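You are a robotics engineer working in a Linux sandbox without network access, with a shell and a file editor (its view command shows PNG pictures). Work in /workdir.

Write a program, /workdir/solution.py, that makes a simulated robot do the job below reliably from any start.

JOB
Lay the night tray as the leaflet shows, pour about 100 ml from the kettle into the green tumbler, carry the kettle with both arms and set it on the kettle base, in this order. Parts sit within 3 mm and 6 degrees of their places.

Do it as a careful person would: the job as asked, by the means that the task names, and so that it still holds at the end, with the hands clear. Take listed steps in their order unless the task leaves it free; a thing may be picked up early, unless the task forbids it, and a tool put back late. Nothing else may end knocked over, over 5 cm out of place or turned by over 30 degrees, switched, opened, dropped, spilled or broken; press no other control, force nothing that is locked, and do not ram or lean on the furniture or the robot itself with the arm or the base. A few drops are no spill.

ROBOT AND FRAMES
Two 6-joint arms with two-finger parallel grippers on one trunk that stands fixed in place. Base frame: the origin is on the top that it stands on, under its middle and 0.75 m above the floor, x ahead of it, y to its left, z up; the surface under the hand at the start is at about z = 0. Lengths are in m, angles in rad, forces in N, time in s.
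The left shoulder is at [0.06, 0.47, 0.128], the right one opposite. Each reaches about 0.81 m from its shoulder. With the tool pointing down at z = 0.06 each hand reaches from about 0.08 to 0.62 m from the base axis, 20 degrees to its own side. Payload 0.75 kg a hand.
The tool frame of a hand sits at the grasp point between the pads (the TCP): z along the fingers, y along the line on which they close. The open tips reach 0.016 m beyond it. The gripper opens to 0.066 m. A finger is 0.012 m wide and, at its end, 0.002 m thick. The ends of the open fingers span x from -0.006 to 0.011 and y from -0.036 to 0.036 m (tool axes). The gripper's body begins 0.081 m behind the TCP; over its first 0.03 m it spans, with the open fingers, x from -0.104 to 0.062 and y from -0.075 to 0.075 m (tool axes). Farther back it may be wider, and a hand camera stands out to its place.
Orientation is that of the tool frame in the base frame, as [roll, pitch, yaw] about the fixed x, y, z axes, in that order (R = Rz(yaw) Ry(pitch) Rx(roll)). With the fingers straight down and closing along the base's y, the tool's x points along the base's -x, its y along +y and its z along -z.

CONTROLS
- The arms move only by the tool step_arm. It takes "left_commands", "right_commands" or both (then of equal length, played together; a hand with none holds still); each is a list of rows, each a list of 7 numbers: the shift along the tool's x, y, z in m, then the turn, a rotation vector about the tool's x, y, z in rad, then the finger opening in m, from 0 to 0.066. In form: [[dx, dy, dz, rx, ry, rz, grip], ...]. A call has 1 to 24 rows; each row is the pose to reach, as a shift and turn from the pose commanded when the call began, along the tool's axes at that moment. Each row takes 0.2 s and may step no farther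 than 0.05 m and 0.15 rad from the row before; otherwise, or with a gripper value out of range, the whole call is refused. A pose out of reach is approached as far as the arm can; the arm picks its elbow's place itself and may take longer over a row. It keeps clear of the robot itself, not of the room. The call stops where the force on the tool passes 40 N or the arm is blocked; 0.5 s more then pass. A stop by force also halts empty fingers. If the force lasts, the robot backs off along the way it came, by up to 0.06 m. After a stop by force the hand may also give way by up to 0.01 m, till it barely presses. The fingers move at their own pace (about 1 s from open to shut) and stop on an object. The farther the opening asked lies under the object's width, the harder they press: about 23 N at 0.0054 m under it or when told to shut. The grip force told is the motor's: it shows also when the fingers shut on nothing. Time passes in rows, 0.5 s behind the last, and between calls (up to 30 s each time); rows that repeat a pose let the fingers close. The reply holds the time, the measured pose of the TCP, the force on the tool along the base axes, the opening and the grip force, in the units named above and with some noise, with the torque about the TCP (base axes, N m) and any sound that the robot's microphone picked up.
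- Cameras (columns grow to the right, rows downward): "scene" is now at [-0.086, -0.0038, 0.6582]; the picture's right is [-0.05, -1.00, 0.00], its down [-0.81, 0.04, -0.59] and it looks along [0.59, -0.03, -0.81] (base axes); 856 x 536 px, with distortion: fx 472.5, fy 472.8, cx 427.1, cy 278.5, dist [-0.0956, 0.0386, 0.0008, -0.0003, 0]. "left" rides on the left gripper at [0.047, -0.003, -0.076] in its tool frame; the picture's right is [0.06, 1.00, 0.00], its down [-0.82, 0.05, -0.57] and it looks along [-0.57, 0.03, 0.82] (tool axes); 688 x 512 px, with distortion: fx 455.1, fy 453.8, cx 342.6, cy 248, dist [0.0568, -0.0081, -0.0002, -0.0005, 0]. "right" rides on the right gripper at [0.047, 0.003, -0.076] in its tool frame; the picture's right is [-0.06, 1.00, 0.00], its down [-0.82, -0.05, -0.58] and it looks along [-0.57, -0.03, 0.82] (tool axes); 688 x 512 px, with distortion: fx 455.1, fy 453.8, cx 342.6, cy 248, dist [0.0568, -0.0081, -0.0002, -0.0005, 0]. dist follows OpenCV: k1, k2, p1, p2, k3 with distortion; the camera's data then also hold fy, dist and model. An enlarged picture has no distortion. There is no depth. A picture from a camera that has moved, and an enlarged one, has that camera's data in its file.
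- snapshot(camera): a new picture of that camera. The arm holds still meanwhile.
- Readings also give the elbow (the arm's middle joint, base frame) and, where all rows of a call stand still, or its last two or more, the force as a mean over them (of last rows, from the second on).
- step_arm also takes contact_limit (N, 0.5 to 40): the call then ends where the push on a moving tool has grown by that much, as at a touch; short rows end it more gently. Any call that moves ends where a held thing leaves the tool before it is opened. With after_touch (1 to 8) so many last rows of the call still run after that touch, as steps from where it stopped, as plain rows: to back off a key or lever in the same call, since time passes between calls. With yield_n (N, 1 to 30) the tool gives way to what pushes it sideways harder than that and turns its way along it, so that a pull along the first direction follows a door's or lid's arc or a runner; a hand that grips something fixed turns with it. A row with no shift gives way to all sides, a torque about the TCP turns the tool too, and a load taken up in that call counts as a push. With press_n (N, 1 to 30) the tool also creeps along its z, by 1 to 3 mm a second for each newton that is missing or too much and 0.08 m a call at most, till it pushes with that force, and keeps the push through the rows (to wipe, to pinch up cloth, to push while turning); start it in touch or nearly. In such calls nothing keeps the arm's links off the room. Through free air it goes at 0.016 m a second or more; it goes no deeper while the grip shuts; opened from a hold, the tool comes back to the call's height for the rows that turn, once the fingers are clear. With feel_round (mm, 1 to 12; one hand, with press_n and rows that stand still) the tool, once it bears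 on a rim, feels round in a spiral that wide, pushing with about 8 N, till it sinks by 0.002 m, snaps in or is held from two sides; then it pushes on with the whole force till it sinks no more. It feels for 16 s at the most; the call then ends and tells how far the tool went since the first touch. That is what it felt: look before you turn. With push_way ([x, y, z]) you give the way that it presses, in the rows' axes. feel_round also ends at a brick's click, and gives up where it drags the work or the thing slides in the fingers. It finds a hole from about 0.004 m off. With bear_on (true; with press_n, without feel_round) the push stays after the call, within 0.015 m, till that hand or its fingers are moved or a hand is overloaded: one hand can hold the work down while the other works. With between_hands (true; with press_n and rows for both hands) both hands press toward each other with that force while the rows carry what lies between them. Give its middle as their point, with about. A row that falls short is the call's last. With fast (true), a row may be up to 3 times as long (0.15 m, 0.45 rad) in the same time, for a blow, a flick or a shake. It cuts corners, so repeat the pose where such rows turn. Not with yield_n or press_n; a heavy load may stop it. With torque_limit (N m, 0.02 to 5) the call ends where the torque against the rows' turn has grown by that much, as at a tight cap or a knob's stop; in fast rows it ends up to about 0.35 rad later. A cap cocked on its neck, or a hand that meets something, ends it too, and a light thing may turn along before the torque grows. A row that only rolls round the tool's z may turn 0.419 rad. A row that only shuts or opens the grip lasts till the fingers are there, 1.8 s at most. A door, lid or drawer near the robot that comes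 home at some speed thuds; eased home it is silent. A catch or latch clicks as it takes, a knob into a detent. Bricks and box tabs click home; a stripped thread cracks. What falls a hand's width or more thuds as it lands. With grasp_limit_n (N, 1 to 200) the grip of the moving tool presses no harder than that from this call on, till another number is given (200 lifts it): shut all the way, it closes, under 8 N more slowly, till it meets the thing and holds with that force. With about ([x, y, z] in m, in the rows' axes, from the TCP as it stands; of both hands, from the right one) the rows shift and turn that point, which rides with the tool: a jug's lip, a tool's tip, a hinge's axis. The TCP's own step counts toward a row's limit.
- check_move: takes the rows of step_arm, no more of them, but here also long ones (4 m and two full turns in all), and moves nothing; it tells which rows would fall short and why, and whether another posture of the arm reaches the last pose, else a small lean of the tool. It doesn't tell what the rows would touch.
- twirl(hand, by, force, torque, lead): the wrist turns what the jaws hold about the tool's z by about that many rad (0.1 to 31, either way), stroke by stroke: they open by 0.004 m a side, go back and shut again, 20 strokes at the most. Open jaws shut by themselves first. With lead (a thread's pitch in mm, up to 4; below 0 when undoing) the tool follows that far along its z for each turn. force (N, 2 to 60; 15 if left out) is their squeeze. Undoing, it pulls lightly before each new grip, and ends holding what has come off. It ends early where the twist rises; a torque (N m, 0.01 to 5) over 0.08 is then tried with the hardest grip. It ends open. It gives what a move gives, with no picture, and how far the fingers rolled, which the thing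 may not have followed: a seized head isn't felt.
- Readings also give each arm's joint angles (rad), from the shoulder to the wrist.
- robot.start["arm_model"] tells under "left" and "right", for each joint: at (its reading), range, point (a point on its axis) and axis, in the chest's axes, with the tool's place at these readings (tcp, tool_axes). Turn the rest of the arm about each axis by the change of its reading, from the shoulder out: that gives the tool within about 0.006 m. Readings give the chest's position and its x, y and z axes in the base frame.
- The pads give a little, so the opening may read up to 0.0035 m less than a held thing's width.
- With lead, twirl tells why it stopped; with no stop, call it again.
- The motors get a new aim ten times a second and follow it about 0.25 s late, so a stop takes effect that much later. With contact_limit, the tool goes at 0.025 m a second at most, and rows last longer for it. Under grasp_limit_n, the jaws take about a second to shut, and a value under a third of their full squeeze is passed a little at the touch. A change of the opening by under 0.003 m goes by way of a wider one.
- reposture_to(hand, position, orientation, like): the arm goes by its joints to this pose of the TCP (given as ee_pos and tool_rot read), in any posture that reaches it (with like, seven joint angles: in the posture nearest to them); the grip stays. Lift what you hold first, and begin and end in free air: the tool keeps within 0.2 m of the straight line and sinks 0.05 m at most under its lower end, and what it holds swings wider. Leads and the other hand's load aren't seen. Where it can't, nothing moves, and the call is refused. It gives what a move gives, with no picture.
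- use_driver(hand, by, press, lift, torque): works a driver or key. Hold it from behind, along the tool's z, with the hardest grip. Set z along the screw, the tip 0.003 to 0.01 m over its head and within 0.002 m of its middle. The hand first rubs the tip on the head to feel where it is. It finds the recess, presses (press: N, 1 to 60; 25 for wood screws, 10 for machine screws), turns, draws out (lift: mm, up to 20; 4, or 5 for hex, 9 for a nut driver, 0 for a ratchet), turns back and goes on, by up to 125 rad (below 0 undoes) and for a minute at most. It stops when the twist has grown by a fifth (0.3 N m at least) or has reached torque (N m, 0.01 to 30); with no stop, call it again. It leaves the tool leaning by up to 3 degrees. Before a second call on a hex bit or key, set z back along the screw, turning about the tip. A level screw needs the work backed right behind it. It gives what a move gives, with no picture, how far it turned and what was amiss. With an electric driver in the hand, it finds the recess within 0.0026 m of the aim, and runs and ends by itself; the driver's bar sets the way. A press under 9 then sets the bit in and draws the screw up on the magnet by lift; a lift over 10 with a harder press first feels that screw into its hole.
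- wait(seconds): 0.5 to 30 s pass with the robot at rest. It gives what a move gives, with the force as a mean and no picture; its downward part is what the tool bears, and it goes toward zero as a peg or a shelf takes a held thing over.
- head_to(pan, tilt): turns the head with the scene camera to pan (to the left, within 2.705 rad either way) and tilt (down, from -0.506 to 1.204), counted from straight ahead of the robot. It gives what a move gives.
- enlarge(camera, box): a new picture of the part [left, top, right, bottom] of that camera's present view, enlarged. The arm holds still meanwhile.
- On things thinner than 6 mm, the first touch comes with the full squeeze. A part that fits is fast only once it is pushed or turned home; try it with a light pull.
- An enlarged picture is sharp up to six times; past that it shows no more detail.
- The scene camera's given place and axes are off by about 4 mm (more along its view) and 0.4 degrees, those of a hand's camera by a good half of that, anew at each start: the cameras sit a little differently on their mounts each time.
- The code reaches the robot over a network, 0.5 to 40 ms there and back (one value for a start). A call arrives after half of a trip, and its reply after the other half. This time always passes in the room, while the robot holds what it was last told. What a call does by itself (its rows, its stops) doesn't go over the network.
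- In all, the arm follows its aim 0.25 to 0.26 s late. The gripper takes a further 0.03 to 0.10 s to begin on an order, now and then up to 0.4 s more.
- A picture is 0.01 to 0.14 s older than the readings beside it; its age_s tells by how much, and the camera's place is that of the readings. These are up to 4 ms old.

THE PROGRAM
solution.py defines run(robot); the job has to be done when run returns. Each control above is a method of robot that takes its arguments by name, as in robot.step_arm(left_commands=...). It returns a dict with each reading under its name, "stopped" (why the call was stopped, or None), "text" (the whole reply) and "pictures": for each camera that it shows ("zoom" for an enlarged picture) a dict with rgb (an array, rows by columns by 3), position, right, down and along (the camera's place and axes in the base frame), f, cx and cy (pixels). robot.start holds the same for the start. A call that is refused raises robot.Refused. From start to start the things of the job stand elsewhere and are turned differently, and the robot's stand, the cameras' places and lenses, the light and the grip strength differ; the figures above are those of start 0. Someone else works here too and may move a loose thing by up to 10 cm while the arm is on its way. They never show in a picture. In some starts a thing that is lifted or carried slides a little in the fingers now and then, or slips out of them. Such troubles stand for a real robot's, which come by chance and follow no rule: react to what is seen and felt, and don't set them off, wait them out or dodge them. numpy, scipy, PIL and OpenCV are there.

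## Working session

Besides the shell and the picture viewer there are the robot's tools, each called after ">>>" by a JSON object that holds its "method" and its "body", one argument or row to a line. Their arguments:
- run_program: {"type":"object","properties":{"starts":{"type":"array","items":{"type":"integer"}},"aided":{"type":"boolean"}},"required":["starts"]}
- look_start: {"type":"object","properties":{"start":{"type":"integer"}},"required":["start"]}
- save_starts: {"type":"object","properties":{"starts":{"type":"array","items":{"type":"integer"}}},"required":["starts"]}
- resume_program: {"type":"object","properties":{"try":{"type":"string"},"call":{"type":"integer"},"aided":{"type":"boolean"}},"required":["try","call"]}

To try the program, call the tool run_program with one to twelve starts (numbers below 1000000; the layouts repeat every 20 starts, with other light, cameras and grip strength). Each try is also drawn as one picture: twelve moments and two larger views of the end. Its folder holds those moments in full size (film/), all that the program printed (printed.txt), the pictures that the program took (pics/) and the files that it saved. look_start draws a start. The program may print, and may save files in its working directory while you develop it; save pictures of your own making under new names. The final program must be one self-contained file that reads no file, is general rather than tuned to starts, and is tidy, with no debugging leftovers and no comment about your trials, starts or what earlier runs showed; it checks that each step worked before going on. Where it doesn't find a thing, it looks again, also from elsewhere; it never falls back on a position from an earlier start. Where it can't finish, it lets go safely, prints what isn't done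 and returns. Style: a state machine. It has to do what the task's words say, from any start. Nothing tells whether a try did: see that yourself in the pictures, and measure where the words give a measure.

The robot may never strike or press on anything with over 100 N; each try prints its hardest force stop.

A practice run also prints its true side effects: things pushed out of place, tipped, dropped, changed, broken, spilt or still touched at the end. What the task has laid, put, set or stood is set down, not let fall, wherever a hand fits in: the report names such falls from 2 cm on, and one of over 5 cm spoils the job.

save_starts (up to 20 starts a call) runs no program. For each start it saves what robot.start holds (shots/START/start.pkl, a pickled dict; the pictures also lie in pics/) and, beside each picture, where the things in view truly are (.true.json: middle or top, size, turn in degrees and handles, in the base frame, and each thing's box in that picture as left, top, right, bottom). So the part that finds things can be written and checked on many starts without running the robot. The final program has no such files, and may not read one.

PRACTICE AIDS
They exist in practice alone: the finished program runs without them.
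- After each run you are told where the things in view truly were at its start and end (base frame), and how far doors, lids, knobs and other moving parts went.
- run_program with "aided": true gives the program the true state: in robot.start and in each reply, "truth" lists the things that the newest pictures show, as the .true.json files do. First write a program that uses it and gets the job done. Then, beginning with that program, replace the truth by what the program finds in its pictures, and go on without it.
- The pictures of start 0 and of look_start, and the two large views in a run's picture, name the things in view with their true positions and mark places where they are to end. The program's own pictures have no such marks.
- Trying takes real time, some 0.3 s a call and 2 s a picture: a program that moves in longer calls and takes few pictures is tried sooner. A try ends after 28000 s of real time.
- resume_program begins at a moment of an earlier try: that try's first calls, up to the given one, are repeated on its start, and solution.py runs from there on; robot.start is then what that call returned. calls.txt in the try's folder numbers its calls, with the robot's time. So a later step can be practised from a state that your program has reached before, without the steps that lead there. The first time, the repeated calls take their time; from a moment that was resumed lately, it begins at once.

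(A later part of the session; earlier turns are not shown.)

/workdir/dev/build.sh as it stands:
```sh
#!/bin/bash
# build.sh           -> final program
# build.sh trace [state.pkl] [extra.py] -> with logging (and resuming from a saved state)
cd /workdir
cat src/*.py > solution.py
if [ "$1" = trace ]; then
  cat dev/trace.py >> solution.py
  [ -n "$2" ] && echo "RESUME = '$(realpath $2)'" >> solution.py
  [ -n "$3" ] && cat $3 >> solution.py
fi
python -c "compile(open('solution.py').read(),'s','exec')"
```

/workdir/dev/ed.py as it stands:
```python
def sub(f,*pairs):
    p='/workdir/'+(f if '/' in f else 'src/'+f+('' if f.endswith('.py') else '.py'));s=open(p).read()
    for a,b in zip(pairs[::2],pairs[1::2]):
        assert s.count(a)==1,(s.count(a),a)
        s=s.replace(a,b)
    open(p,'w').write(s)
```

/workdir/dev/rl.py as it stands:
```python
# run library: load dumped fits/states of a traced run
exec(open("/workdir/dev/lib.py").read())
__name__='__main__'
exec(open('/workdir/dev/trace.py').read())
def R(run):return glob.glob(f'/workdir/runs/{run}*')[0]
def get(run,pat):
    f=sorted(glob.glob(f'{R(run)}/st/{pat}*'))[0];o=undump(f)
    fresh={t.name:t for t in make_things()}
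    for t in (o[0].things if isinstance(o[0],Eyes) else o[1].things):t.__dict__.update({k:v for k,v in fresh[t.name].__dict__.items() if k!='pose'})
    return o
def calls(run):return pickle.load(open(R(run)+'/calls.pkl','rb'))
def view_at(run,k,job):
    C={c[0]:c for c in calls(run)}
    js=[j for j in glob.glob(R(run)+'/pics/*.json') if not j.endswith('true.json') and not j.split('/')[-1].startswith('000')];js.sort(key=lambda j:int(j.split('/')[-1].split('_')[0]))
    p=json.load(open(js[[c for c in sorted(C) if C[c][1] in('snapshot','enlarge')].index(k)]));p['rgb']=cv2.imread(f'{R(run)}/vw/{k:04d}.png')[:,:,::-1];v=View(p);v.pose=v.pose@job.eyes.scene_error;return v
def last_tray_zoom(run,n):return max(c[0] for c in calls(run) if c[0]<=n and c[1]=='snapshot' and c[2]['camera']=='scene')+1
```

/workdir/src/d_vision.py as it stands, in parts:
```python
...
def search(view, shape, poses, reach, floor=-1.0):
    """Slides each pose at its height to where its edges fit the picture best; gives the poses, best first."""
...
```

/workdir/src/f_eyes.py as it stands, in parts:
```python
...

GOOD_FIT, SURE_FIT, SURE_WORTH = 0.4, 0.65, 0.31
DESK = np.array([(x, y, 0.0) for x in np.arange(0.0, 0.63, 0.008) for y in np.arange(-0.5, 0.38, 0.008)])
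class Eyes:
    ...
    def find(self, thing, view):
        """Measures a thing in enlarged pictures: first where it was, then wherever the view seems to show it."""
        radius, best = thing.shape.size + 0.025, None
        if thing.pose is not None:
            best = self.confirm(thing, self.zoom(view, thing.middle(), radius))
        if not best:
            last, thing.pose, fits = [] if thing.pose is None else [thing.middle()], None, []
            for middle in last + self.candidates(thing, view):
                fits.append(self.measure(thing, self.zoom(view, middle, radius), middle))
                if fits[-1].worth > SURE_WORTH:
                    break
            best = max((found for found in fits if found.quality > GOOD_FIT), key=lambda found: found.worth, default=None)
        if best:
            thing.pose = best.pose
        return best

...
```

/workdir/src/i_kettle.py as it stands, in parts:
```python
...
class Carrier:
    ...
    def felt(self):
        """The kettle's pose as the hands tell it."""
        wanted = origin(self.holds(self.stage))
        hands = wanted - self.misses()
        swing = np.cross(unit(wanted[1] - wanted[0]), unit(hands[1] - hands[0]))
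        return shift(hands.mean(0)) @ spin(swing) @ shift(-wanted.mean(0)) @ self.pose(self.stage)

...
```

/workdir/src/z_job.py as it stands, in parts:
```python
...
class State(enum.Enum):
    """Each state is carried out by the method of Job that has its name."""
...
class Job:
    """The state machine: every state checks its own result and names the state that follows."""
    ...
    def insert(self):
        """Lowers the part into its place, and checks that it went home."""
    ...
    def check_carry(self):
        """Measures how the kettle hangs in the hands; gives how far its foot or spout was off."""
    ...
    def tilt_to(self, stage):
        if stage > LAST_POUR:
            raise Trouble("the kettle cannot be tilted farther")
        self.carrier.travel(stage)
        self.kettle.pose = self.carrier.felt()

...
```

```bash
cd /workdir; grep -n -B1 -A3 " measure tin q0.\(18\|51\|55\)" runs/016_start*/trace.txt runs/015_start*/trace.txt | cut -c1-200; grep -c "not confirmed" runs/016*/trace.txt; grep -h "not confirmed" runs/016*/trace.txt | awk '{$1="";print}' | cut -d' ' -f1-5 | sed 's/q0.*//' | sort | uniq -c
```

```text
runs/016_start79/trace.txt-8-  12    measure card holder q0.79 w0.52 seen503 (array([ 350.6, -371.6,   15.1]), 'lean0')
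runs/016_start79/trace.txt:9:  13    measure tin q0.55 w0.37 seen301 (array([ 392.1, -112.9,   23.5]), 'lean88')
runs/016_start79/trace.txt-10-  14    measure honey jar q0.77 w0.64 seen409 (array([370.2, -66.2,  22.7]), 'lean0')
runs/016_start79/trace.txt-11-  15    measure tumbler q0.80 w0.44 seen508 (array([271.3, -95.8,  62.2]), 'lean0')
runs/016_start79/trace.txt-12-  15 CALIBRATE  clock4 real134 cpu26
--
runs/015_start48/trace.txt-536- 284    not confirmed: tin q0.38
runs/015_start48/trace.txt:537: 285    measure tin q0.18 w0.11 seen184 (array([ -18.7, -166.8,   33.9]), 'lean10')
runs/015_start48/trace.txt:538: 286    measure tin q0.55 w0.21 seen129 (array([263. ,  69.2,  49. ]), 'lean173')
runs/015_start48/trace.txt:539: 287    measure tin q0.51 w0.15 seen148 (array([237. , 111.6,  53.3]), 'lean23')
runs/015_start48/trace.txt-540- 287    not confirmed: tumbler q0.18
runs/015_start48/trace.txt-541- 288    not confirmed: tumbler q0.16
runs/015_start48/trace.txt-542- 289    measure tumbler q0.50 w0.43 seen384 (array([245.7, 261.3,  45.6]), 'lean91')
runs/016_start60/trace.txt:0
runs/016_start61/trace.txt:5
runs/016_start62/trace.txt:2
runs/016_start63/trace.txt:0
runs/016_start64/trace.txt:0
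runs/016_start67/trace.txt:0
runs/016_start68/trace.txt:2
runs/016_start73/trace.txt:0
runs/016_start74/trace.txt:2
runs/016_start76/trace.txt:0
runs/016_start77/trace.txt:2
runs/016_start79/trace.txt:0
      6  not confirmed: card holder
      2  not confirmed: kettle 
      2  not confirmed: tin 
      1  not confirmed: tray 
      2  not confirmed: tumbler 
```

```bash
cd /workdir; for s in 61 62 68 74; do echo == $s; grep -A3 "not confirmed" runs/016_start$s/trace.txt | cut -c1-170 | head -24; done
```

```text
== 61
 134    not confirmed: tin q0.20
 135    not confirmed: tin q0.13
 136    measure tin q0.80 w0.53 seen306 (array([ 234.7, -205.5,   39. ]), 'lean0')
 136 CHOOSE tin clock246 real560 cpu42
 137    plan tin left cost2.2 final1 lean40>40 h46 roll0 from[ 235.  -206.     7.7] to[247.2 105.7   5. ]
--
 169    not confirmed: tray q0.00
 170    measure tray q0.08 w0.05 seen1552 (array([256.6, 147.7,   7.2]), 'lean0')
 171    measure tray q0.31 w0.26 seen1631 (array([221.1, 152.6,   7. ]), 'lean0')
 172    measure tray q0.20 w0.10 seen1325 (array([296.7,  50.9,   7.5]), 'lean0')
--
 249    not confirmed: tumbler q0.30
 250    not confirmed: tumbler q0.31
 251    measure tumbler q0.76 w0.64 seen388 (array([  99.2, -111. ,   31.4]), 'lean84')
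 251 CHOOSE tumbler clock427 real939 cpu74
 252    plan tumbler right cost2.1 final1 lean43>40 h88 roll0 from[  44.9 -112.2   24. ] to[219.  188.    5.1]
== 62
 107    not confirmed: card holder q0.09
 108    not confirmed: card holder q0.06
 109    measure card holder q0.85 w0.46 seen423 (array([ 48.1, -69.2,  15.2]), 'lean1')
 109 CHOOSE card holder clock203 real474 cpu39
 110    plan card holder right cost2.8 final1 lean21>20 h30 roll0 from[ 48.3 -69.    0.2] to[217.1  27.3   4.9]
== 68
 784    not confirmed: kettle q0.39
 785    not confirmed: kettle q0.32
 786    measure kettle q0.47 w0.32 seen1157 (array([480.8, 212.9, 118.1]), 'lean0')
 786 CHOOSE tumbler clock775 real3065 cpu109
 787    match kettle q0.49 w0.00 seen1157 [-0.1 -0.1  0.2]mm [0.  0.1 0.1]deg
== 74
  74    not confirmed: card holder q0.05
  75    not confirmed: card holder q0.02
  76    measure card holder q0.85 w0.50 seen486 (array([ 265. , -163.7,   24.1]), 'lean0')
  76 CHOOSE card holder clock154 real335 cpu34
  77    plan card holder right cost3.8 final1 lean10>10 h30 roll12 from[ 265.2 -163.9    8.9] to[239.  108.4   4.9]
```

```bash
cd /workdir; python - <<'E'
import sys; sys.path.insert(0,'dev')
from ed import sub
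sub('src/f_eyes.py','GOOD_FIT, SURE_FIT, SURE_WORTH = 0.4, 0.65, 0.31','GOOD_FIT, SURE_FIT = 0.4, 0.65\nLEAST_WORTH, SURE_WORTH = 0.22, 0.31',
 '''            best = max((found for found in fits if found.quality > GOOD_FIT), key=lambda found: found.worth, default=None)''',
 '''            fits = [found for found in fits if found.quality > GOOD_FIT and found.worth > LEAST_WORTH]
            best = max(fits, key=lambda found: found.worth, default=None)''')
E
cat /tmp/p77.py; cat > /tmp/p77b.py <<'E'
def patch(job):
    job.rest = None
    for a in job.rig.arms: a.has_stopped = False
    def tilt():
        job.tilt_to(66); job.check_carry(); job.level = 0.063
        return State.RETURN_KETTLE
    job.__dict__.pop('tilt', None)
    Job.tilt = lambda s: tilt()
E
dev/build.sh trace runs/016_start77/st/s0302_reach_kettle.pkl /tmp/p77b.py
```

```text
def patch(job):
    job.rest = None
    for a in job.rig.arms: a.has_stopped = False
```

>>> {"method": "resume_program", "body": {
  "try": "016_start77",
  "call": 302,
  "aided": true
}}

```text
start 77: the program ran to its end; ended at 760 s after 294 calls; force stops 5, the hardest at 42 N; side effects: spilled 144 ml or g; kettle base was pushed out of place; something was spilt; picture: runs/019_start77/film.png
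truly, at the start (base frame, m): bamboo night tray middle [0.26, 0.16, 0.008], turned -90.0 degrees; green tumbler middle [0.131, 0.12, 0.055], turned -68.0 degrees; camomile tin middle [0.101, 0.015, 0.031], turned 152.0 degrees; mini honey jar middle [0.379, -0.059, 0.02], turned 89.0 degrees; card holder middle [0.387, -0.258, 0.015], turned -90.0 degrees; good night card middle [0.305, -0.22, 0.038], turned -90.0 degrees; kettle middle [0.482, 0.258, 0.108], turned -93.0 degrees; kettle base middle [0.483, 0.285, 0.012], turned -93.0 degrees; kettle lid middle [0.484, 0.286, 0.192], turned to -0.0 degrees (shut 0.0, open 80.0); kettle switch middle [0.478, 0.184, 0.197], turned to 0.0 degrees (shut 0.0, open 14.0); mug middle [0.26, -0.445, 0.043], turned -125.0 degrees; lid middle [0.535, -0.62, 0.21], turned -80.0 degrees; mug middle [0.3, -0.585, 0.043], turned -140.0 degrees; sugar pot middle [0.425, -0.545, 0.021], turned -90.0 degrees; still water bottle middle [0.535, -0.62, 0.107], turned -80.0 degrees; night tray leaflet middle [0.512, -0.275, 0.133], turned -90.0 degrees
truly, at the end (base frame, m): bamboo night tray middle [0.26, 0.158, 0.008], turned -90.0 degrees; green tumbler middle [0.26, 0.232, 0.06], turned -48.0 degrees; camomile tin middle [0.277, 0.148, 0.037], turned -165.0 degrees; mini honey jar middle [0.287, 0.073, 0.028], turned -158.0 degrees; card holder middle [0.226, 0.108, 0.02], turned 90.0 degrees; good night card middle [0.224, 0.107, 0.049], turned -90.0 degrees; kettle middle [0.434, 0.203, 0.093], turned -43.0 degrees; kettle base middle [0.525, 0.335, 0.012], turned -118.0 degrees; kettle lid middle [0.414, 0.221, 0.177], turned to -0.0 degrees (shut 0.0, open 80.0); mug middle [0.26, -0.445, 0.043], turned -125.0 degrees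; glass middle [0.405, 0.444, 0.05], turned -70.0 degrees; mug middle [0.3, -0.585, 0.043], turned -140.0 degrees; kettle switch middle [0.488, 0.152, 0.182], turned to 0.0 degrees (shut 0.0, open 14.0); night tray leaflet middle [0.512, -0.275, 0.133], turned -90.0 degrees; teaspoon middle [0.2, -0.645, 0.007], turned 94.0 degrees; sugar pot middle [0.425, -0.545, 0.021], turned -90.0 degrees
truly, parts that move: kettle lid turns from 0 (shut) to 80 (open) degrees: -0 at the start, -0 to -0 on the way, -0 at the end; kettle switch turns from 0 (shut) to 14 (open) degrees: 0 at the start, 0 to 1 on the way, 0 at the end; spray trigger turns from 0 (shut) to 20 (open) degrees: -0 at the start, -0 to -0 on the way, -0 at the end; left desk drawer slides from 0 (shut) to 350 (open) mm: 0 at the start, 0 to 0 on the way, 0 at the end; kettle socket switch turns from 0 (shut) to 14 (open) degrees: 14 at the start, 14 to 14 on the way, 14 at the end
return_kettle: stopped in row 3 (right hand): the force on the tool passed its limit at 42 N (the readings are from after the stop); the commanded pose is now the measured one
return_kettle: stopped in row 3 (right hand): the force on the tool passed its limit at 41 N (the readings are from after the stop); the commanded pose is now the measured one
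set_down: stopped in row 1 (left hand): the held thing left the tool; the commanded pose is now the measured one
reach_kettle: stopped in row 15 (left hand): the force on the tool passed its limit at 40 N (the readings are from after the stop); the commanded pose is now the measured one
reach_kettle: stopped in row 2 (left hand): the force on the tool passed its limit at 40 N (the readings are from after the stop); the commanded pose is now the measured one
grasp_kettle: stopped in row 5 (left hand): the arm was blocked; the commanded pose is now the measured one
return_kettle: stopped in row 3 (right hand): the arm was blocked; the commanded pose is now the measured one
set_down: stopped in row 1 (right hand): the arm was blocked; the commanded pose is now the measured one
set_down: stopped in row 1 (right hand): the force on the tool passed its limit at 40 N (the readings are from after the stop); the commanded pose is now the measured one
return_kettle: stopped in row 2 (right hand): the arm was blocked; the commanded pose is now the measured one
return_kettle: an arm fell short of its pose
return_kettle: stopped in row 2 (left hand): the arm was blocked; the commanded pose is now the measured one
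return_kettle: an arm fell short of its pose
Not done: carrying the kettle and setting it on its base
```

```bash
cd /workdir; sed -n 1,75p runs/019_start77/trace.txt | cut -c1-230
```

```text
 302 REACH_KETTLE tumbler clock0 real0 cpu2
 302    pour turn10 [(array([ 73.,   0., 189.]), array([ 0.9,  1.7, -9.8]), np.float64(0.0)), (array([113.,   0.,  80.]), array([-9.3,  3. , -2. ]), np.float64(-0.9))]
 308    match kettle q0.46 w0.00 seen2086 [2.2 0.7 1.4]mm [-0.2 -0.8 -0.7]deg
 309    settle 1 calls [ 0.2 -0.2  2. ] [-0.2 -0.1 -0.1]
 310    settle 1 calls [0.6 0.8 2. ] [-0.2 -0.1  0. ]
 311    settle 1 calls [0.1 0.5 2.4] [0.5 0.1 0. ]
 312    settle 1 calls [ 1.3 -0.6  1.7] [ 0.1 -0.1  0.3]
 312 GRASP_KETTLE tumbler clock518 real55 cpu6
 314    grip (0.0,) ['36.9 32.5N', '32.5 33.1N']
 317    match kettle q0.51 w0.00 seen1214 [-1.  -0.2  0.9]mm [-0.5  1.2 -0.8]deg
 318    carry 0.0 felt1.4 t522.5 miss [1. 1. 2. 1. 0. 3.] off [0. 1. 1. 0. 0. 1.] w [36.7, 32.5] F [-6.  6. -8.  4.  5. -4.] [([0.481, 0.257, 0.108], -94.0, 1)]
 319    carry 0.0 felt2.0 t523.3 miss [ 1.  2.  3.  2. -0.  3.] off [1. 1. 2. 1. 0. 3.] w [36.7, 32.5] F [-7.  9. -9.  3.  2. -6.] [([0.481, 0.257, 0.112], -94.0, 1)]
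 320    carry 0.0 felt1.8 t524.2 miss [ 0.  2. -1.  1.  0. -0.] off [1. 2. 2. 1. 0. 2.] w [36.7, 32.5] F [ -0.   4. -10.   2.  -2.  -6.] [([0.482, 0.257, 0.122], -94.0, 1)]
 321    carry 0.0 felt2.1 t525.0 miss [ 0.  2.  1.  1. -1.  2.] off [ 1.  3.  2.  2. -0.  3.] w [36.7, 32.5] F [ -2.   6. -12.   1.  -5.  -4.] [([0.482, 0.257, 0.127], -94.0, 1)]
 322    carry 0.0 felt1.9 t525.8 miss [ 0.  1.  1.  1. -1.  2.] off [ 1.  3.  3.  2. -0.  4.] w [36.7, 32.5] F [ -1.   6. -11.   1.  -4.  -5.] [([0.482, 0.258, 0.132], -94.0, 1)]
 323    carry 0.0 felt1.9 t526.5 miss [ 0.  2.  0.  1. -0.  1.] off [ 1.  4.  3.  2. -1.  4.] w [36.7, 32.5] F [ -1.   4. -10.   4.   2.  -7.] [([0.482, 0.257, 0.133], -94.0, 1)]
 326    match kettle q0.49 w0.00 seen1307 [-0.8  1.7 -0.4]mm [ 0.4 -0.1  1.7]deg
 326 BRING_KETTLE tumbler clock526 real96 cpu7
 328    carry 4.4 felt4.0 t528.6 miss [-0.  0.  4.  1. -0.  4.] off [ 1.  4.  5.  3. -1.  7.] w [36.7, 32.5] F [ 7. -0. -5.  4.  2. -6.] [([0.471, 0.249, 0.129], -96.0, 4)]
 329    carry 8.9 felt8.8 t530.6 miss [-1. -1.  1.  0. -1.  1.] off [ 0.  4.  6.  3. -1.  8.] w [36.7, 32.5] F [ 7.  0. -5.  3.  2. -6.] [([0.455, 0.238, 0.145], -95.0, 9)]
 330    carry 13.3 felt9.0 t533.6 miss [ 0.  3. -1.  0. -3.  4.] off [ 0.  6.  5.  3. -3. 10.] w [43.2, 30.9] F [ 6. -1.  0.  3.  3. -6.] [([0.417, 0.218, 0.143], -83.0, 27)]
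 331    carry 17.8 felt15.4 t536.5 miss [-0.  1. -1. -0. -2.  1.] off [ 0.  6.  5.  3. -5. 11.] w [43.2, 30.9] F [ 7. -2. -2.  4.  5. -6.] [([0.383, 0.187, 0.165], -80.0, 35)]
 332    carry 22.2 felt20.6 t539.2 miss [-1.  1. -1. -0. -1.  1.] off [-0.  7.  4.  3. -5. 12.] w [43.2, 30.9] F [ 6. -4. -1.  3.  6. -5.] [([0.346, 0.154, 0.189], -77.0, 40)]
 333    carry 26.7 felt25.6 t541.4 miss [-1.  0. -6.  0. -1. -5.] off [-1.  7.  1.  3. -6.  9.] w [42.9, 30.9] F [ 5. -8.  2.  4. 10. -2.] [([0.314, 0.123, 0.195], -74.0, 47)]
 334    carry 31.1 felt28.1 t543.3 miss [ 2.  2. -6.  2. -2. -2.] off [ 1.  8. -3.  4. -7.  8.] w [42.9, 30.9] F [  4. -10.   5.   3.  14.  -5.] [([0.286, 0.105, 0.196], -73.0, 48)]
 335    carry 35.6 felt35.9 t544.6 miss [-3. -1.  5. -1. -0.  4.] off [-1.  7. -0.  4. -7. 10.] w [42.6, 31.2] F [ 5. -8. -1.  1.  8. -6.] [([0.272, 0.086, 0.192], -68.0, 57)]
 336    carry 40.0 felt39.9 t546.0 miss [-2. -1.  2. -0. -0.  2.] off [-2.  7.  1.  4. -7. 11.] w [42.6, 31.2] F [ 6. -9. -1. -1.  5. -7.] [([0.262, 0.078, 0.203], -65.0, 61)]
 339    match kettle q0.30 w0.00 seen1089 [-1.2  1.1 -1.2]mm [0.9 0.2 0.1]deg
 341    carry 44.3 felt44.1 t548.1 miss [ 1. -0. -0. -0. -0. -1.] off [-2.  7.  1.  4. -7. 11.] w [42.6, 31.2] F [ 5. -9. -1. -2.  0. -6.] [([0.261, 0.077, 0.209], -62.0, 65)]
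 342    carry 48.7 felt49.1 t550.0 miss [ 1. -0. -3. -0.  0. -4.] off [-2.  7. -0.  4. -7.  8.] w [42.6, 31.2] F [ 4. -8.  1. -2.  1. -6.] [([0.262, 0.076, 0.212], -58.0, 70)]
 343    carry 53.0 felt52.5 t551.3 miss [ 0.  1.  1. -0.  1.  1.] off [-2.  7. -0.  3. -7.  9.] w [42.6, 31.2] F [ 4. -8.  1. -2.  0. -6.] [([0.262, 0.078, 0.21], -53.0, 74)]
 344    carry 57.3 felt56.6 t552.9 miss [ 0. -1. -0. -0. -1.  0.] off [-2.  7. -0.  3. -7.  9.] w [42.6, 31.2] F [  5. -11.   1.  -4.   2.  -7.] [([0.261, 0.081, 0.212], -44.0, 78)]
 345    carry 61.7 felt60.0 t554.5 miss [ 1.  0. -2.  0. -0.  0.] off [-1.  7. -1.  4. -7. 10.] w [42.6, 31.2] F [  5. -10.   2.  -4.   2.  -7.] [([0.261, 0.084, 0.211], -35.0, 82)]
 346    carry 66.0 felt63.9 t556.0 miss [ 1.  0. -2.  0. -0.  1.] off [-1.  7. -3.  4. -7. 10.] w [42.6, 31.2] F [ 6. -8.  3. -5.  0. -7.] [([0.261, 0.088, 0.209], -18.0, 86)]
 349    match kettle q0.32 w0.00 seen1071 [-6.1 -5.   0.1]mm [0.3 3.6 1.9]deg
 349 RETURN_KETTLE tumbler clock556 real409 cpu8
 350    carry 61.4 felt59.7 t558.3 miss [-1. -1. -0. -2. -2.  3.] off [-1.  6. -3.  2. -8. 12.] w [42.6, 30.9] F [-2.  1. -2.  3.  9. -7.] [([0.267, 0.087, 0.212], -30.0, 85)]
 351    carry 56.8 felt56.3 t559.8 miss [-1. -1.  1. -2. -1.  1.] off [-1.  5. -3.  1. -9. 13.] w [42.6, 30.9] F [-2.  1. -3.  2.  8. -6.] [([0.267, 0.082, 0.215], -45.0, 81)]
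 352    carry 52.2 felt52.9 t561.4 miss [ 0. -1.  1. -1. -0. -1.] off [-1.  5. -2.  1. -9. 12.] w [42.6, 30.9] F [-1.  1. -5.  3.  8. -6.] [([0.266, 0.077, 0.215], -51.0, 78)]
 353    carry 47.6 felt48.5 t562.9 miss [-1.  1.  0. -1.  2. -2.] off [-2.  6. -2.  0. -8. 10.] w [42.4, 30.9] F [-2.  3. -4.  3.  6. -8.] [([0.267, 0.075, 0.213], -59.0, 74)]
 354    carry 43.0 felt44.4 t564.4 miss [ 1. -1.  1.  1.  1. -2.] off [-1.  5. -1.  1. -8.  9.] w [42.4, 30.9] F [-1.  5. -6.  1.  6. -6.] [([0.266, 0.076, 0.213], -64.0, 69)]
 355    carry 38.4 felt40.3 t566.3 miss [ 1.  0. -1.  2.  2. -6.] off [-1.  5. -2.  2. -6.  6.] w [42.4, 30.9] F [-2.  2. -7. -1.  1. -4.] [([0.267, 0.077, 0.21], -67.0, 64)]
 356    carry 33.8 felt36.2 t568.3 miss [-0. -0.  2.  1.  3. -3.] off [-1.  5. -1.  2. -5.  4.] w [42.4, 30.9] F [-3.  4. -8. -3. -5. -2.] [([0.281, 0.087, 0.198], -70.0, 60)]
 357    carry 29.2 felt30.8 t569.9 miss [ 1. -1.  0.  1.  1. -3.] off [-1.  5. -1.  3. -4.  2.] w [42.4, 30.9] F [-4.  4. -7. -3. -4. -1.] [([0.3, 0.107, 0.192], -73.0, 54)]
 358    carry 24.6 felt25.6 t572.0 miss [-0. -0.  2.  1.  2. -0.] off [-1.  5.  0.  4. -3.  2.] w [42.4, 30.9] F [-5.  4. -9. -2. -6. -1.] [([0.331, 0.133, 0.198], -76.0, 49)]
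 359    carry 20.0 felt20.3 t574.5 miss [-0. -1.  1.  0. -0.  0.] off [-1.  4.  1.  4. -3.  2.] w [42.4, 30.9] F [-5.  6. -9. -3. -7.  1.] [([0.368, 0.167, 0.178], -79.0, 43)]
 362    match kettle q0.32 w0.00 seen1126 [ 3.2 -0.8 -1.9]mm [ 1.7 -1.6  1.5]deg
 363    carry 16.0 felt16.2 t577.7 miss [ 0. -0.  1. -1.  0.  0.] off [-1.  4.  1.  3. -3.  2.] w [42.4, 30.9] F [ -4.   8.  -9.  -2. -10.   0.] [([0.403, 0.197, 0.158], -83.0, 37)]
 364    carry 12.0 felt16.8 t580.1 miss [ -4.  -6. -12.  -2.   2. -18.] off [-3.  0. -6.  2. -1. -9.] w [42.1, 30.4] F [ -2.   9.   2.  -6. -18.   9.] [([0.427, 0.216, 0.149], -79.0, 40)]
 365    carry 8.0 felt16.8 t582.5 miss [ -6. -12. -32.  -1.   3. -42.] off [ -7.  -7. -20.   1.   1. -20.] w [41.1, 28.6] F [  8.  11.  18. -10. -28.  19.] [([0.439, 0.225, 0.149], -74.0, 45)]
 366    STOP stopped in row 3 (right hand): the force on the tool passed its limit at 42 N (the readings are from after the stop); the commanded pose is now the measured one
 366    TROUBLE stopped in row 3 (right hand): the force on the tool passed its limit at 42 N (the readings are from after the stop); the commanded pose is now the measured one
 366 RECOVER tumbler clock584 real814 cpu9
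 367 RETURN_KETTLE tumbler clock585 real818 cpu9
 368    carry 10.0 felt16.1 t585.7 miss [ -7.  -6.  -5.   1.   3. -12.] off [-11. -11. -20.   2.   2. -20.] w [38.7, 28.1] F [ 13.   9.  10.  -6. -11.   3.] [([0.424, 0.22, 0.139], -72.0, 44)]
 371    match kettle q0.30 w0.00 seen1019 [ 4.9 -8.2  2.3]mm [-2.2 -2.   1.6]deg
 372    carry 6.7 felt11.2 t588.1 miss [ -2.  -5. -26.  -2.   4. -30.] off [-12. -13. -20.   1.   5. -20.] w [35.4, 26.3] F [  5.  12.   6. -11. -27.  14.] [([0.427, 0.223, 0.139], -62.0, 46)]
 373    STOP stopped in row 3 (right hand): the force on the tool passed its limit at 41 N (the readings are from after the stop); the commanded pose is now the measured one
 373    TROUBLE stopped in row 3 (right hand): the force on the tool passed its limit at 41 N (the readings are from after the stop); the commanded pose is now the measured one
 373 RECOVER tumbler clock589 real871 cpu10
 374 RETURN_KETTLE tumbler clock590 real875 cpu10
 375    carry 9.0 felt11.0 t591.3 miss [ -2.  -1.  -9.   1.   2. -11.] off [-13. -14. -20.   1.   6. -20.] w [35.1, 26.5] F [14.  4. 10.  1. -5.  3.] [([0.414, 0.218, 0.134], -60.0, 46)]
 378    match kettle q0.29 w0.00 seen1106 [ 0.5 -0.4  1.6]mm [-1.6 -1.7  1.1]deg
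 379    carry 4.5 felt0.3 t594.0 miss [  6.   5. -15.   4.  -3. -11.] off [-10. -11. -20.   4.   4. -20.] w [35.1, 25.5] F [  2.   9.  -0.  -8. -18.   7.] [([0.417, 0.236, 0.127], -63.0, 30)]
 380    carry 0.0 felt4.8 t595.4 miss [  5.   5. -12.   2.  -3.  -9.] off [ -7.  -8. -20.   5.   2. -20.] w [35.1, 25.5] F [ -1.  12.  -4. -12. -23.   7.] [([0.426, 0.243, 0.124], -63.0, 27)]
 380 SET_DOWN tumbler clock595 real934 cpu11
 381    carry -3.0 felt5.7 t596.2 miss [  3.   8. -16.   1.  -2. -13.] off [ -5.  -3. -20.   6.   1. -20.] w [35.1, 25.2] F [  8.  -1.  14.  -9. -17.  11.] [([0.427, 0.242, 0.123], -62.0, 26)]
 384    match kettle q0.37 w0.00 seen849 [ 5.1 -4.   5.1]mm [-1.6 -2.8 -0.1]deg
 385    carry -3.0 felt4.4 t597.5 miss [  5.   4. -23.   2.  -4. -21.] off [ -2.  -1. -20.   7.  -1. -20.] w [35.9, 25.2] F [ 11.  -2.   8.  -9. -15.  10.] [([0.425, 0.243, 0.122], -61.0, 24)]
 388    match kettle q0.31 w0.00 seen760 [ 5.5 -3.4  0.8]mm [-0.3 -1.6  0.6]deg
 389    carry -3.0 felt2.6 t598.8 miss [  1.   2. -25.  -0.  -3. -24.] off [ -2.   0. -20.   7.  -3. -20.] w [36.4, 25.2] F [  1.   5.  12. -11. -25.  13.] [([0.428, 0.244, 0.122], -61.0, 24)]
 392    match kettle q0.28 w0.00 seen776 [ 7.5  2.6 -4.3]mm [ 0.6 -2.7 -3.1]deg
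 393    carry -3.0 felt1.5 t600.1 miss [ -2.   2. -22.  -4.   0. -22.] off [ -3.   1. -20.   4.  -3. -20.] w [36.7, 25.2] F [ -1.   8.   4. -14. -27.  13.] [([0.432, 0.242, 0.121], -58.0, 23)]
 396    match kettle q0.28 w0.00 seen790 [ 0.6  0.2 -0.7]mm [-0.1 -1.  -0.3]deg
 397    carry -3.0 felt1.6 t601.4 miss [ -1.   2. -22.  -3.  -0. -21.] off [ -3.   3. -20.   3.  -3. -20.] w [37.2, 25.2] F [ 1.  6.  5.  2. -0.  2.] [([0.43, 0.24, 0.12], -57.0, 22)]
```

View /workdir/runs/019_start77/film.png

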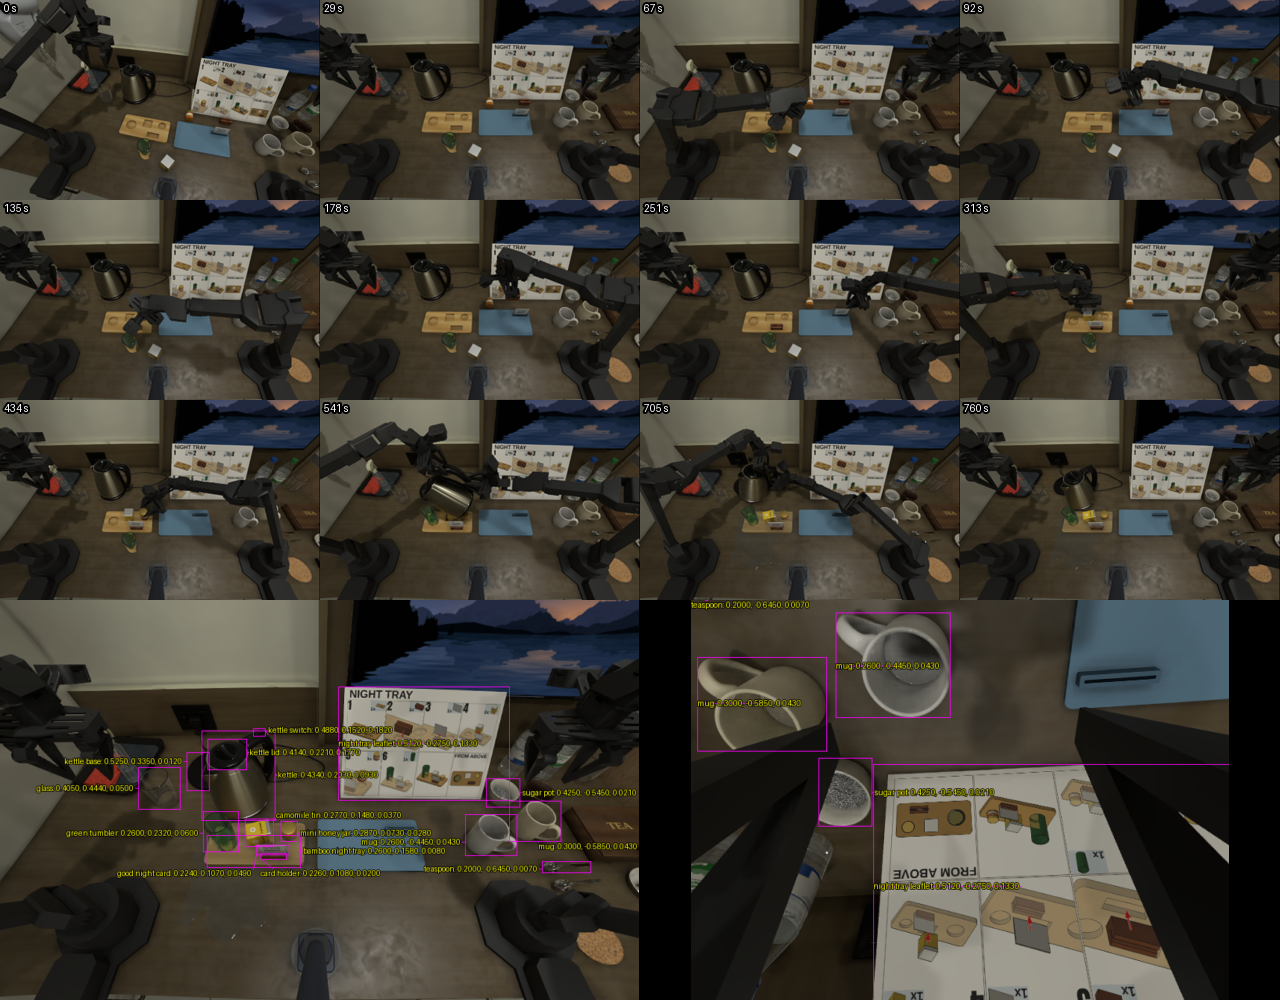

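```bash
cd /workdir
cat > /tmp/j.py <<'E'
import re,glob,sys
for f in sorted(glob.glob('runs/01[5-9]_*/trace.txt')):
    last=None; out=[]; qs=[]
    for l in open(f):
        m=re.search(r'^ *(\d+) +carry ([-\d.]+) felt([-\d.]+) t([\d.]+).* w \[([\d.]+), ([\d.]+)\].*?(?:\], ([-\d.]+), (\d+)\)\])?$',l.strip())
        if m:
            n,st,fe,t,a,b,yaw,ti=m.groups(); w=(float(a),float(b)); ex=float(ti)-float(fe) if ti else None
            if last and (abs(w[0]-last[0][0])>0.8 or abs(w[1]-last[0][1])>0.8 or (ex is not None and last[1] is not None and abs(ex-last[1])>3)): out.append(f'{n}:st{st} {last[0]}>{w} ex{last[1]:.0f}>{ex:.0f}')
            last=(w,ex)
        m=re.search(r'match kettle q([\d.]+).*seen(\d+)',l)
        if m: qs.append(m.group(1))
    if qs: print(f.split('/')[1], ' '.join(qs[:16]), '|', out[:5])
E
python /tmp/j.py; cat dev/k7.py; grep -h "match_held\|held" runs/016_start77/trace.txt | head -30
```

```text
015_start45 0.49 0.43 0.46 0.48 0.53 0.46 0.44 0.47 0.48 0.52 | []
016_start60 0.53 0.43 0.49 0.51 0.46 0.53 0.55 0.54 0.52 | []
016_start61 0.52 0.44 0.49 0.51 0.43 0.47 0.52 0.46 0.51 0.55 0.44 0.48 0.53 0.44 0.49 0.52 | []
016_start62 0.51 0.45 0.49 0.49 0.55 0.47 0.50 0.50 0.49 | []
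016_start63 0.53 0.45 0.49 0.48 0.53 0.48 0.50 0.51 0.48 0.49 | ['373:st0.0 (39.2, 32.0)>(39.2, 31.9) ex2>-1']
016_start64 0.53 0.44 0.50 0.48 0.45 0.47 0.51 0.50 0.52 0.50 | []
016_start67 0.52 0.44 0.51 0.48 0.49 0.51 0.51 0.50 0.48 0.53 0.53 0.54 0.49 0.48 0.52 0.52 | ['396:st-6.0 (39.4, 31.4)>(39.4, 29.5) ex-0>1', '404:st-8.3 (39.1, 29.3)>(38.9, 29.3) ex-3>0', '462:st-9.0 (38.9, 29.3)>(41.8, 32.4) ex-1>-2']
016_start68 0.52 0.42 0.46 0.44 0.42 0.43 0.47 0.43 0.45 0.45 0.42 0.45 0.44 0.45 0.45 0.45 | ['328:st4.4 (40.3, 32.1)>(39.3, 32.0) ex-1>2', '336:st40.0 (39.1, 31.6)>(39.1, 30.6) ex3>5', '803:st-9.0 (38.8, 29.1)>(39.8, 32.5) ex-1>-1']
016_start74 0.52 0.45 0.53 0.51 0.46 0.41 0.50 0.52 0.52 0.49 0.48 0.45 0.52 0.48 0.51 0.48 | ['443:st-9.0 (40.7, 30.8)>(41.6, 32.2) ex-1>-1']
016_start76 0.47 0.44 0.47 0.47 0.54 0.49 0.48 0.47 0.47 0.52 0.44 0.48 0.48 0.46 0.48 0.47 | ['542:st-9.0 (39.5, 32.2)>(40.3, 33.8) ex-0>-1', '596:st-9.0 (40.3, 33.8)>(40.3, 32.2) ex-1>-1']
016_start77 0.51 0.45 0.49 0.50 | ['330:st9.3 (39.5, 32.5)>(0.0, 29.1) ex-1>24', '332:st8.0 (0.0, 29.1)>(0.0, 27.8) ex24>22', '333:st4.0 (0.0, 27.8)>(0.0, 26.8) ex22>22', '336:st3.5 (0.0, 26.5)>(0.0, 24.2) ex22>0', '337:st0.0 (0.0, 24.2)>(0.0, 23.1) ex0>3']
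016_start79 0.52 0.48 0.51 0.53 0.50 0.53 0.53 0.51 | []
018_start77 0.45 0.39 0.34 0.41 0.34 0.42 0.43 0.38 0.33 0.33 0.45 0.48 0.45 0.37 0.39 0.42 | ['350:st14.0 (39.5, 32.5)>(41.6, 31.7) ex-1>2', '402:st15.0 (41.6, 31.7)>(42.1, 31.5) ex2>-1', '539:st53.0 (41.1, 30.4)>(42.1, 30.4) ex2>8', '564:st16.0 (41.1, 29.1)>(41.1, 28.9) ex4>1']
019_start77 0.46 0.51 0.49 0.30 0.32 0.32 0.30 0.29 0.37 0.31 0.28 0.28 0.31 0.29 0.29 0.29 | ['330:st13.3 (36.7, 32.5)>(43.2, 30.9) ex0>18', '350:st61.4 (42.6, 31.2)>(42.6, 30.9) ex22>25', '365:st8.0 (42.1, 30.4)>(41.1, 28.6) ex23>28', '368:st10.0 (41.1, 28.6)>(38.7, 28.1) ex28>28', '372:st6.7 (38.7, 28.1)>(35.4, 26.3) ex28>35']
exec(open('/workdir/dev/rl.py').read())
np.set_printoptions(precision=1)
for run in sys.argv[1:]:
  C={c[0]:c for c in calls(run)}
  for f in sorted(glob.glob(R(run)+'/st/s*')):
    if not any(k in f for k in('bring','tilt','let_go','return','recover','grasp_kettle')): continue
    name,job=undump(f); n=int(f.split('/')[-1][1:5]); c=job.carrier
    if not c: continue
    line=f'{run} {n} {name[:8]:8s} st{c.stage:.0f}'
    for k,arm in enumerate(job.rig.arms):
        g=inverse(job.kettle.pose)@arm.tool()
        line+=f' | {arm.side[0]} at{origin(g)*1e3} z{g[:3,2]*10} y{g[:3,1]*10} w{arm.width*1e3:.1f}'
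    print(line)
  86    match_held card holder q0.82 w0.00 seen335 [ 0.2 -0.7 -0.2]mm [ 0.1  2.3 -0. ]deg
  91    match_held card holder q0.76 w0.00 seen441 [-0.  -0.1  0. ]mm [-0.2  0.3 -0.1]deg
  95    match_held card holder q0.76 w0.00 seen440 [-0.1 -0.   0.2]mm [-0.1  0.3  0.1]deg
 115    match_held card holder q0.86 w0.00 seen493 [-0.3 -0.2  0.6]mm [-0.1  1.4  0.1]deg
 121    match_held card holder q0.77 w0.00 seen483 [ -7.8   0.4 -10.3]mm [ 0.7 18.5 -0.7]deg
 124    match_held card holder q0.79 w0.00 seen360 [-0.1  0.3  0. ]mm [0.5 0.2 0. ]deg
 131    match_held card holder q0.83 w0.00 seen230 [ 0.3 -0.   0.1]mm [ 0.  -0.6  0.1]deg
 148    match_held card q0.80 w0.00 seen119 [-0.   0.7  1.1]mm [ 0. -0.  0.]deg
 152    match_held card q0.79 w0.00 seen119 [-0.  -0.1  0. ]mm [-0.1 -0.  -0. ]deg
 174    match_held tin q0.84 w0.00 seen205 [0.2 0.  0.3]mm [-0.1 -1.1  0.1]deg
 179    match_held tin q0.82 w0.00 seen329 [-2.3  0.3 -4.2]mm [0.2 3.9 0. ]deg
 182    match_held tin q0.80 w0.00 seen324 [ 0.   0.1 -0. ]mm [ 0. -0.  0.]deg
 189    match_held tin q0.77 w0.00 seen173 [-0.4 -0.5  0.3]mm [-0.1  0.3 -0.1]deg
 224    match_held honey jar q0.76 w0.00 seen225 [-0.5 -0.7 -0.5]mm [0.1 0.2 0. ]deg
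 229    match_held honey jar q0.76 w0.00 seen223 [0.5 0.  0.1]mm [ 0.2 -0.7  0. ]deg
 233    match_held honey jar q0.79 w0.00 seen223 [0.1 0.  0. ]mm [-0.1 -0.2 -0. ]deg
 252    match_held honey jar q0.73 w0.00 seen347 [-0.1 -0.2 -0.6]mm [ 0.8  0.9 -0.1]deg
 258    match_held honey jar q0.71 w0.00 seen279 [0.1 0.1 0.4]mm [-0.1 -1.5  0. ]deg
 265    match_held honey jar q0.71 w0.00 seen229 [ 0.6 -0.  -0.1]mm [-0.  -0.1  0. ]deg
 283    match_held tumbler q0.67 w0.00 seen429 [ -2.2  -0.8 -23.9]mm [-0.3 -0.6  0. ]deg
 288    match_held tumbler q0.74 w0.00 seen488 [ 0.2  0.1 -3.3]mm [ 0.1  0.1 -0.1]deg
 295    match_held tumbler q0.73 w0.00 seen420 [-2.1 -0.1  0. ]mm [-0.1  1.1 -0. ]deg
 329    STOP stopped in row 10 (left hand): the held thing left the tool; the commanded pose is now the measured one
 329    TROUBLE stopped in row 10 (left hand): the held thing left the tool; the commanded pose is now the measured one
```

```bash
cd /workdir; cat dev/rl.py; cat dev/ov.py; ls runs/019_start77/st | head -40; grep -n "KETTLE" src/c_shapes.py; sed -n '/^KETTLE_WALL/,/^LEAFLET/p' src/c_shapes.py | head -50
```

```text
# run library: load dumped fits/states of a traced run
exec(open("/workdir/dev/lib.py").read())
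__name__='__main__'
exec(open('/workdir/dev/trace.py').read())
def R(run):return glob.glob(f'/workdir/runs/{run}*')[0]
def get(run,pat):
    f=sorted(glob.glob(f'{R(run)}/st/{pat}*'))[0];o=undump(f)
    fresh={t.name:t for t in make_things()}
    for t in (o[0].things if isinstance(o[0],Eyes) else o[1].things):t.__dict__.update({k:v for k,v in fresh[t.name].__dict__.items() if k!='pose'})
    return o
def calls(run):return pickle.load(open(R(run)+'/calls.pkl','rb'))
def view_at(run,k,job):
    C={c[0]:c for c in calls(run)}
    js=[j for j in glob.glob(R(run)+'/pics/*.json') if not j.endswith('true.json') and not j.split('/')[-1].startswith('000')];js.sort(key=lambda j:int(j.split('/')[-1].split('_')[0]))
    p=json.load(open(js[[c for c in sorted(C) if C[c][1] in('snapshot','enlarge')].index(k)]));p['rgb']=cv2.imread(f'{R(run)}/vw/{k:04d}.png')[:,:,::-1];v=View(p);v.pose=v.pose@job.eyes.scene_error;return v
def last_tray_zoom(run,n):return max(c[0] for c in calls(run) if c[0]<=n and c[1]=='snapshot' and c[2]['camera']=='scene')+1
# ov.py run cols width pattern...  -> v/a.png
import sys,glob,cv2,numpy as np
run=glob.glob(f'/workdir/runs/{sys.argv[1]}*')[0];cols=int(sys.argv[2]);W=int(sys.argv[3]);fs=[]
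for p in sys.argv[4:]:
    fs+=sorted(glob.glob(f'{run}/vw/{p[1:].zfill(4)}*.png')) if p[0]=='p' else sorted(glob.glob(f'{run}/film/{p[1:]}*.png')) if p[0]=='f' else sorted(glob.glob(f'{run}/ov/{p.zfill(4) if p.isdigit() else p}*.jpg'))
ims=[cv2.imread(f) for f in fs]
ims=[cv2.resize(i,(W,int(i.shape[0]*W/i.shape[1])),interpolation=cv2.INTER_AREA) for i in ims];H=max(i.shape[0] for i in ims)
ims=[np.pad(i,((0,H-i.shape[0]),(0,0),(0,0))) for i in ims]
while len(ims)%cols:ims.append(ims[0]*0)
cv2.imwrite('/workdir/v/a.png',np.vstack([np.hstack(ims[i:i+cols]) for i in range(0,len(ims),cols)]));print([f.split('/')[-1] for f in fs])
f0308_match_kettle.pkl
f0317_match_kettle.pkl
f0326_match_kettle.pkl
f0339_match_kettle.pkl
f0349_match_kettle.pkl
f0362_match_kettle.pkl
f0371_match_kettle.pkl
f0378_match_kettle.pkl
f0384_match_kettle.pkl
f0388_match_kettle.pkl
f0392_match_kettle.pkl
f0396_match_kettle.pkl
f0400_match_kettle.pkl
f0408_match_kettle.pkl
f0415_match_kettle.pkl
f0419_match_kettle.pkl
f0427_match_kettle.pkl
f0434_match_kettle.pkl
f0438_match_kettle.pkl
f0442_match_kettle.pkl
f0446_match_kettle.pkl
f0454_match_kettle.pkl
f0462_match_kettle.pkl
f0468_match_kettle.pkl
f0478_match_kettle.pkl
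f0483_match_kettle.pkl
f0496_match_kettle.pkl
f0502_match_kettle.pkl
f0508_match_kettle.pkl
f0513_match_kettle.pkl
f0517_match_kettle.pkl
f0521_match_kettle.pkl
f0525_match_kettle.pkl
f0529_match_kettle.pkl
f0537_match_kettle.pkl
f0544_match_kettle.pkl
f0548_match_kettle.pkl
f0552_match_kettle.pkl
f0556_match_kettle.pkl
f0562_match_kettle.pkl
116:KETTLE_WALL = [(78.5, 26, 0), (78.5, 26.5, 1), (78, 60, 0), (74.5, 100, 0), (66, 140, 0), (57, 175, 0), (54, 188, 0),
125:    wall = loft(disc(), KETTLE_WALL, 8 * MM)[48:]
132:KETTLE_SHAPE = kettle_shape()
KETTLE_WALL = [(78.5, 26, 0), (78.5, 26.5, 1), (78, 60, 0), (74.5, 100, 0), (66, 140, 0), (57, 175, 0), (54, 188, 0),
               (53, 189, 0)]
HANDLE_COURSE = [(60, 190, 23, 41), (82, 189.5, 23, 40), (100, 184, 24, 38), (112, 171, 24, 36), (118.3, 150, 23, 35),
                 (119.7, 127, 23, 34), (118, 100, 22, 33), (112.7, 78.5, 22, 33), (104.3, 60, 22, 32), (93, 47, 22, 31)]
SPOUT = mm(-77.5, 0, 179.5)


def kettle_shape():
    """The steel wall (not where the handle's black spine covers it), the lid, the handle and the spout."""
    wall = loft(disc(), KETTLE_WALL, 8 * MM)[48:]
    lid = loft(disc(), [(50, 189, 1), (50, 188, 0)], 8 * MM)[:48]
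    return Shape(wall[(wall[:, 0] < 0.04) | (np.abs(wall[:, 2] - 0.107) > 0.078)], lid,
                 skin(handle_rings(HANDLE_COURSE), [0] * 10, 5 * MM)[16:-16],
                 stripe([(-50, -21, 181), SPOUT / MM, (-50, 21, 181)], Z))


KETTLE_SHAPE = kettle_shape()
BASE_SHAPE = Shape(loft(disc(), [(82, 0, 0), (83, 4, 0), (83, 10, 0), (79, 15, 0)], 8 * MM))
```

```bash
cd /workdir; python dev/ov.py 019_start77 1 1800 0326 0339 0349 2>&1 | tail -3
```

```text
['0326_match_kettle.jpg', '0339_match_kettle.jpg', '0349_match_kettle.jpg']
```

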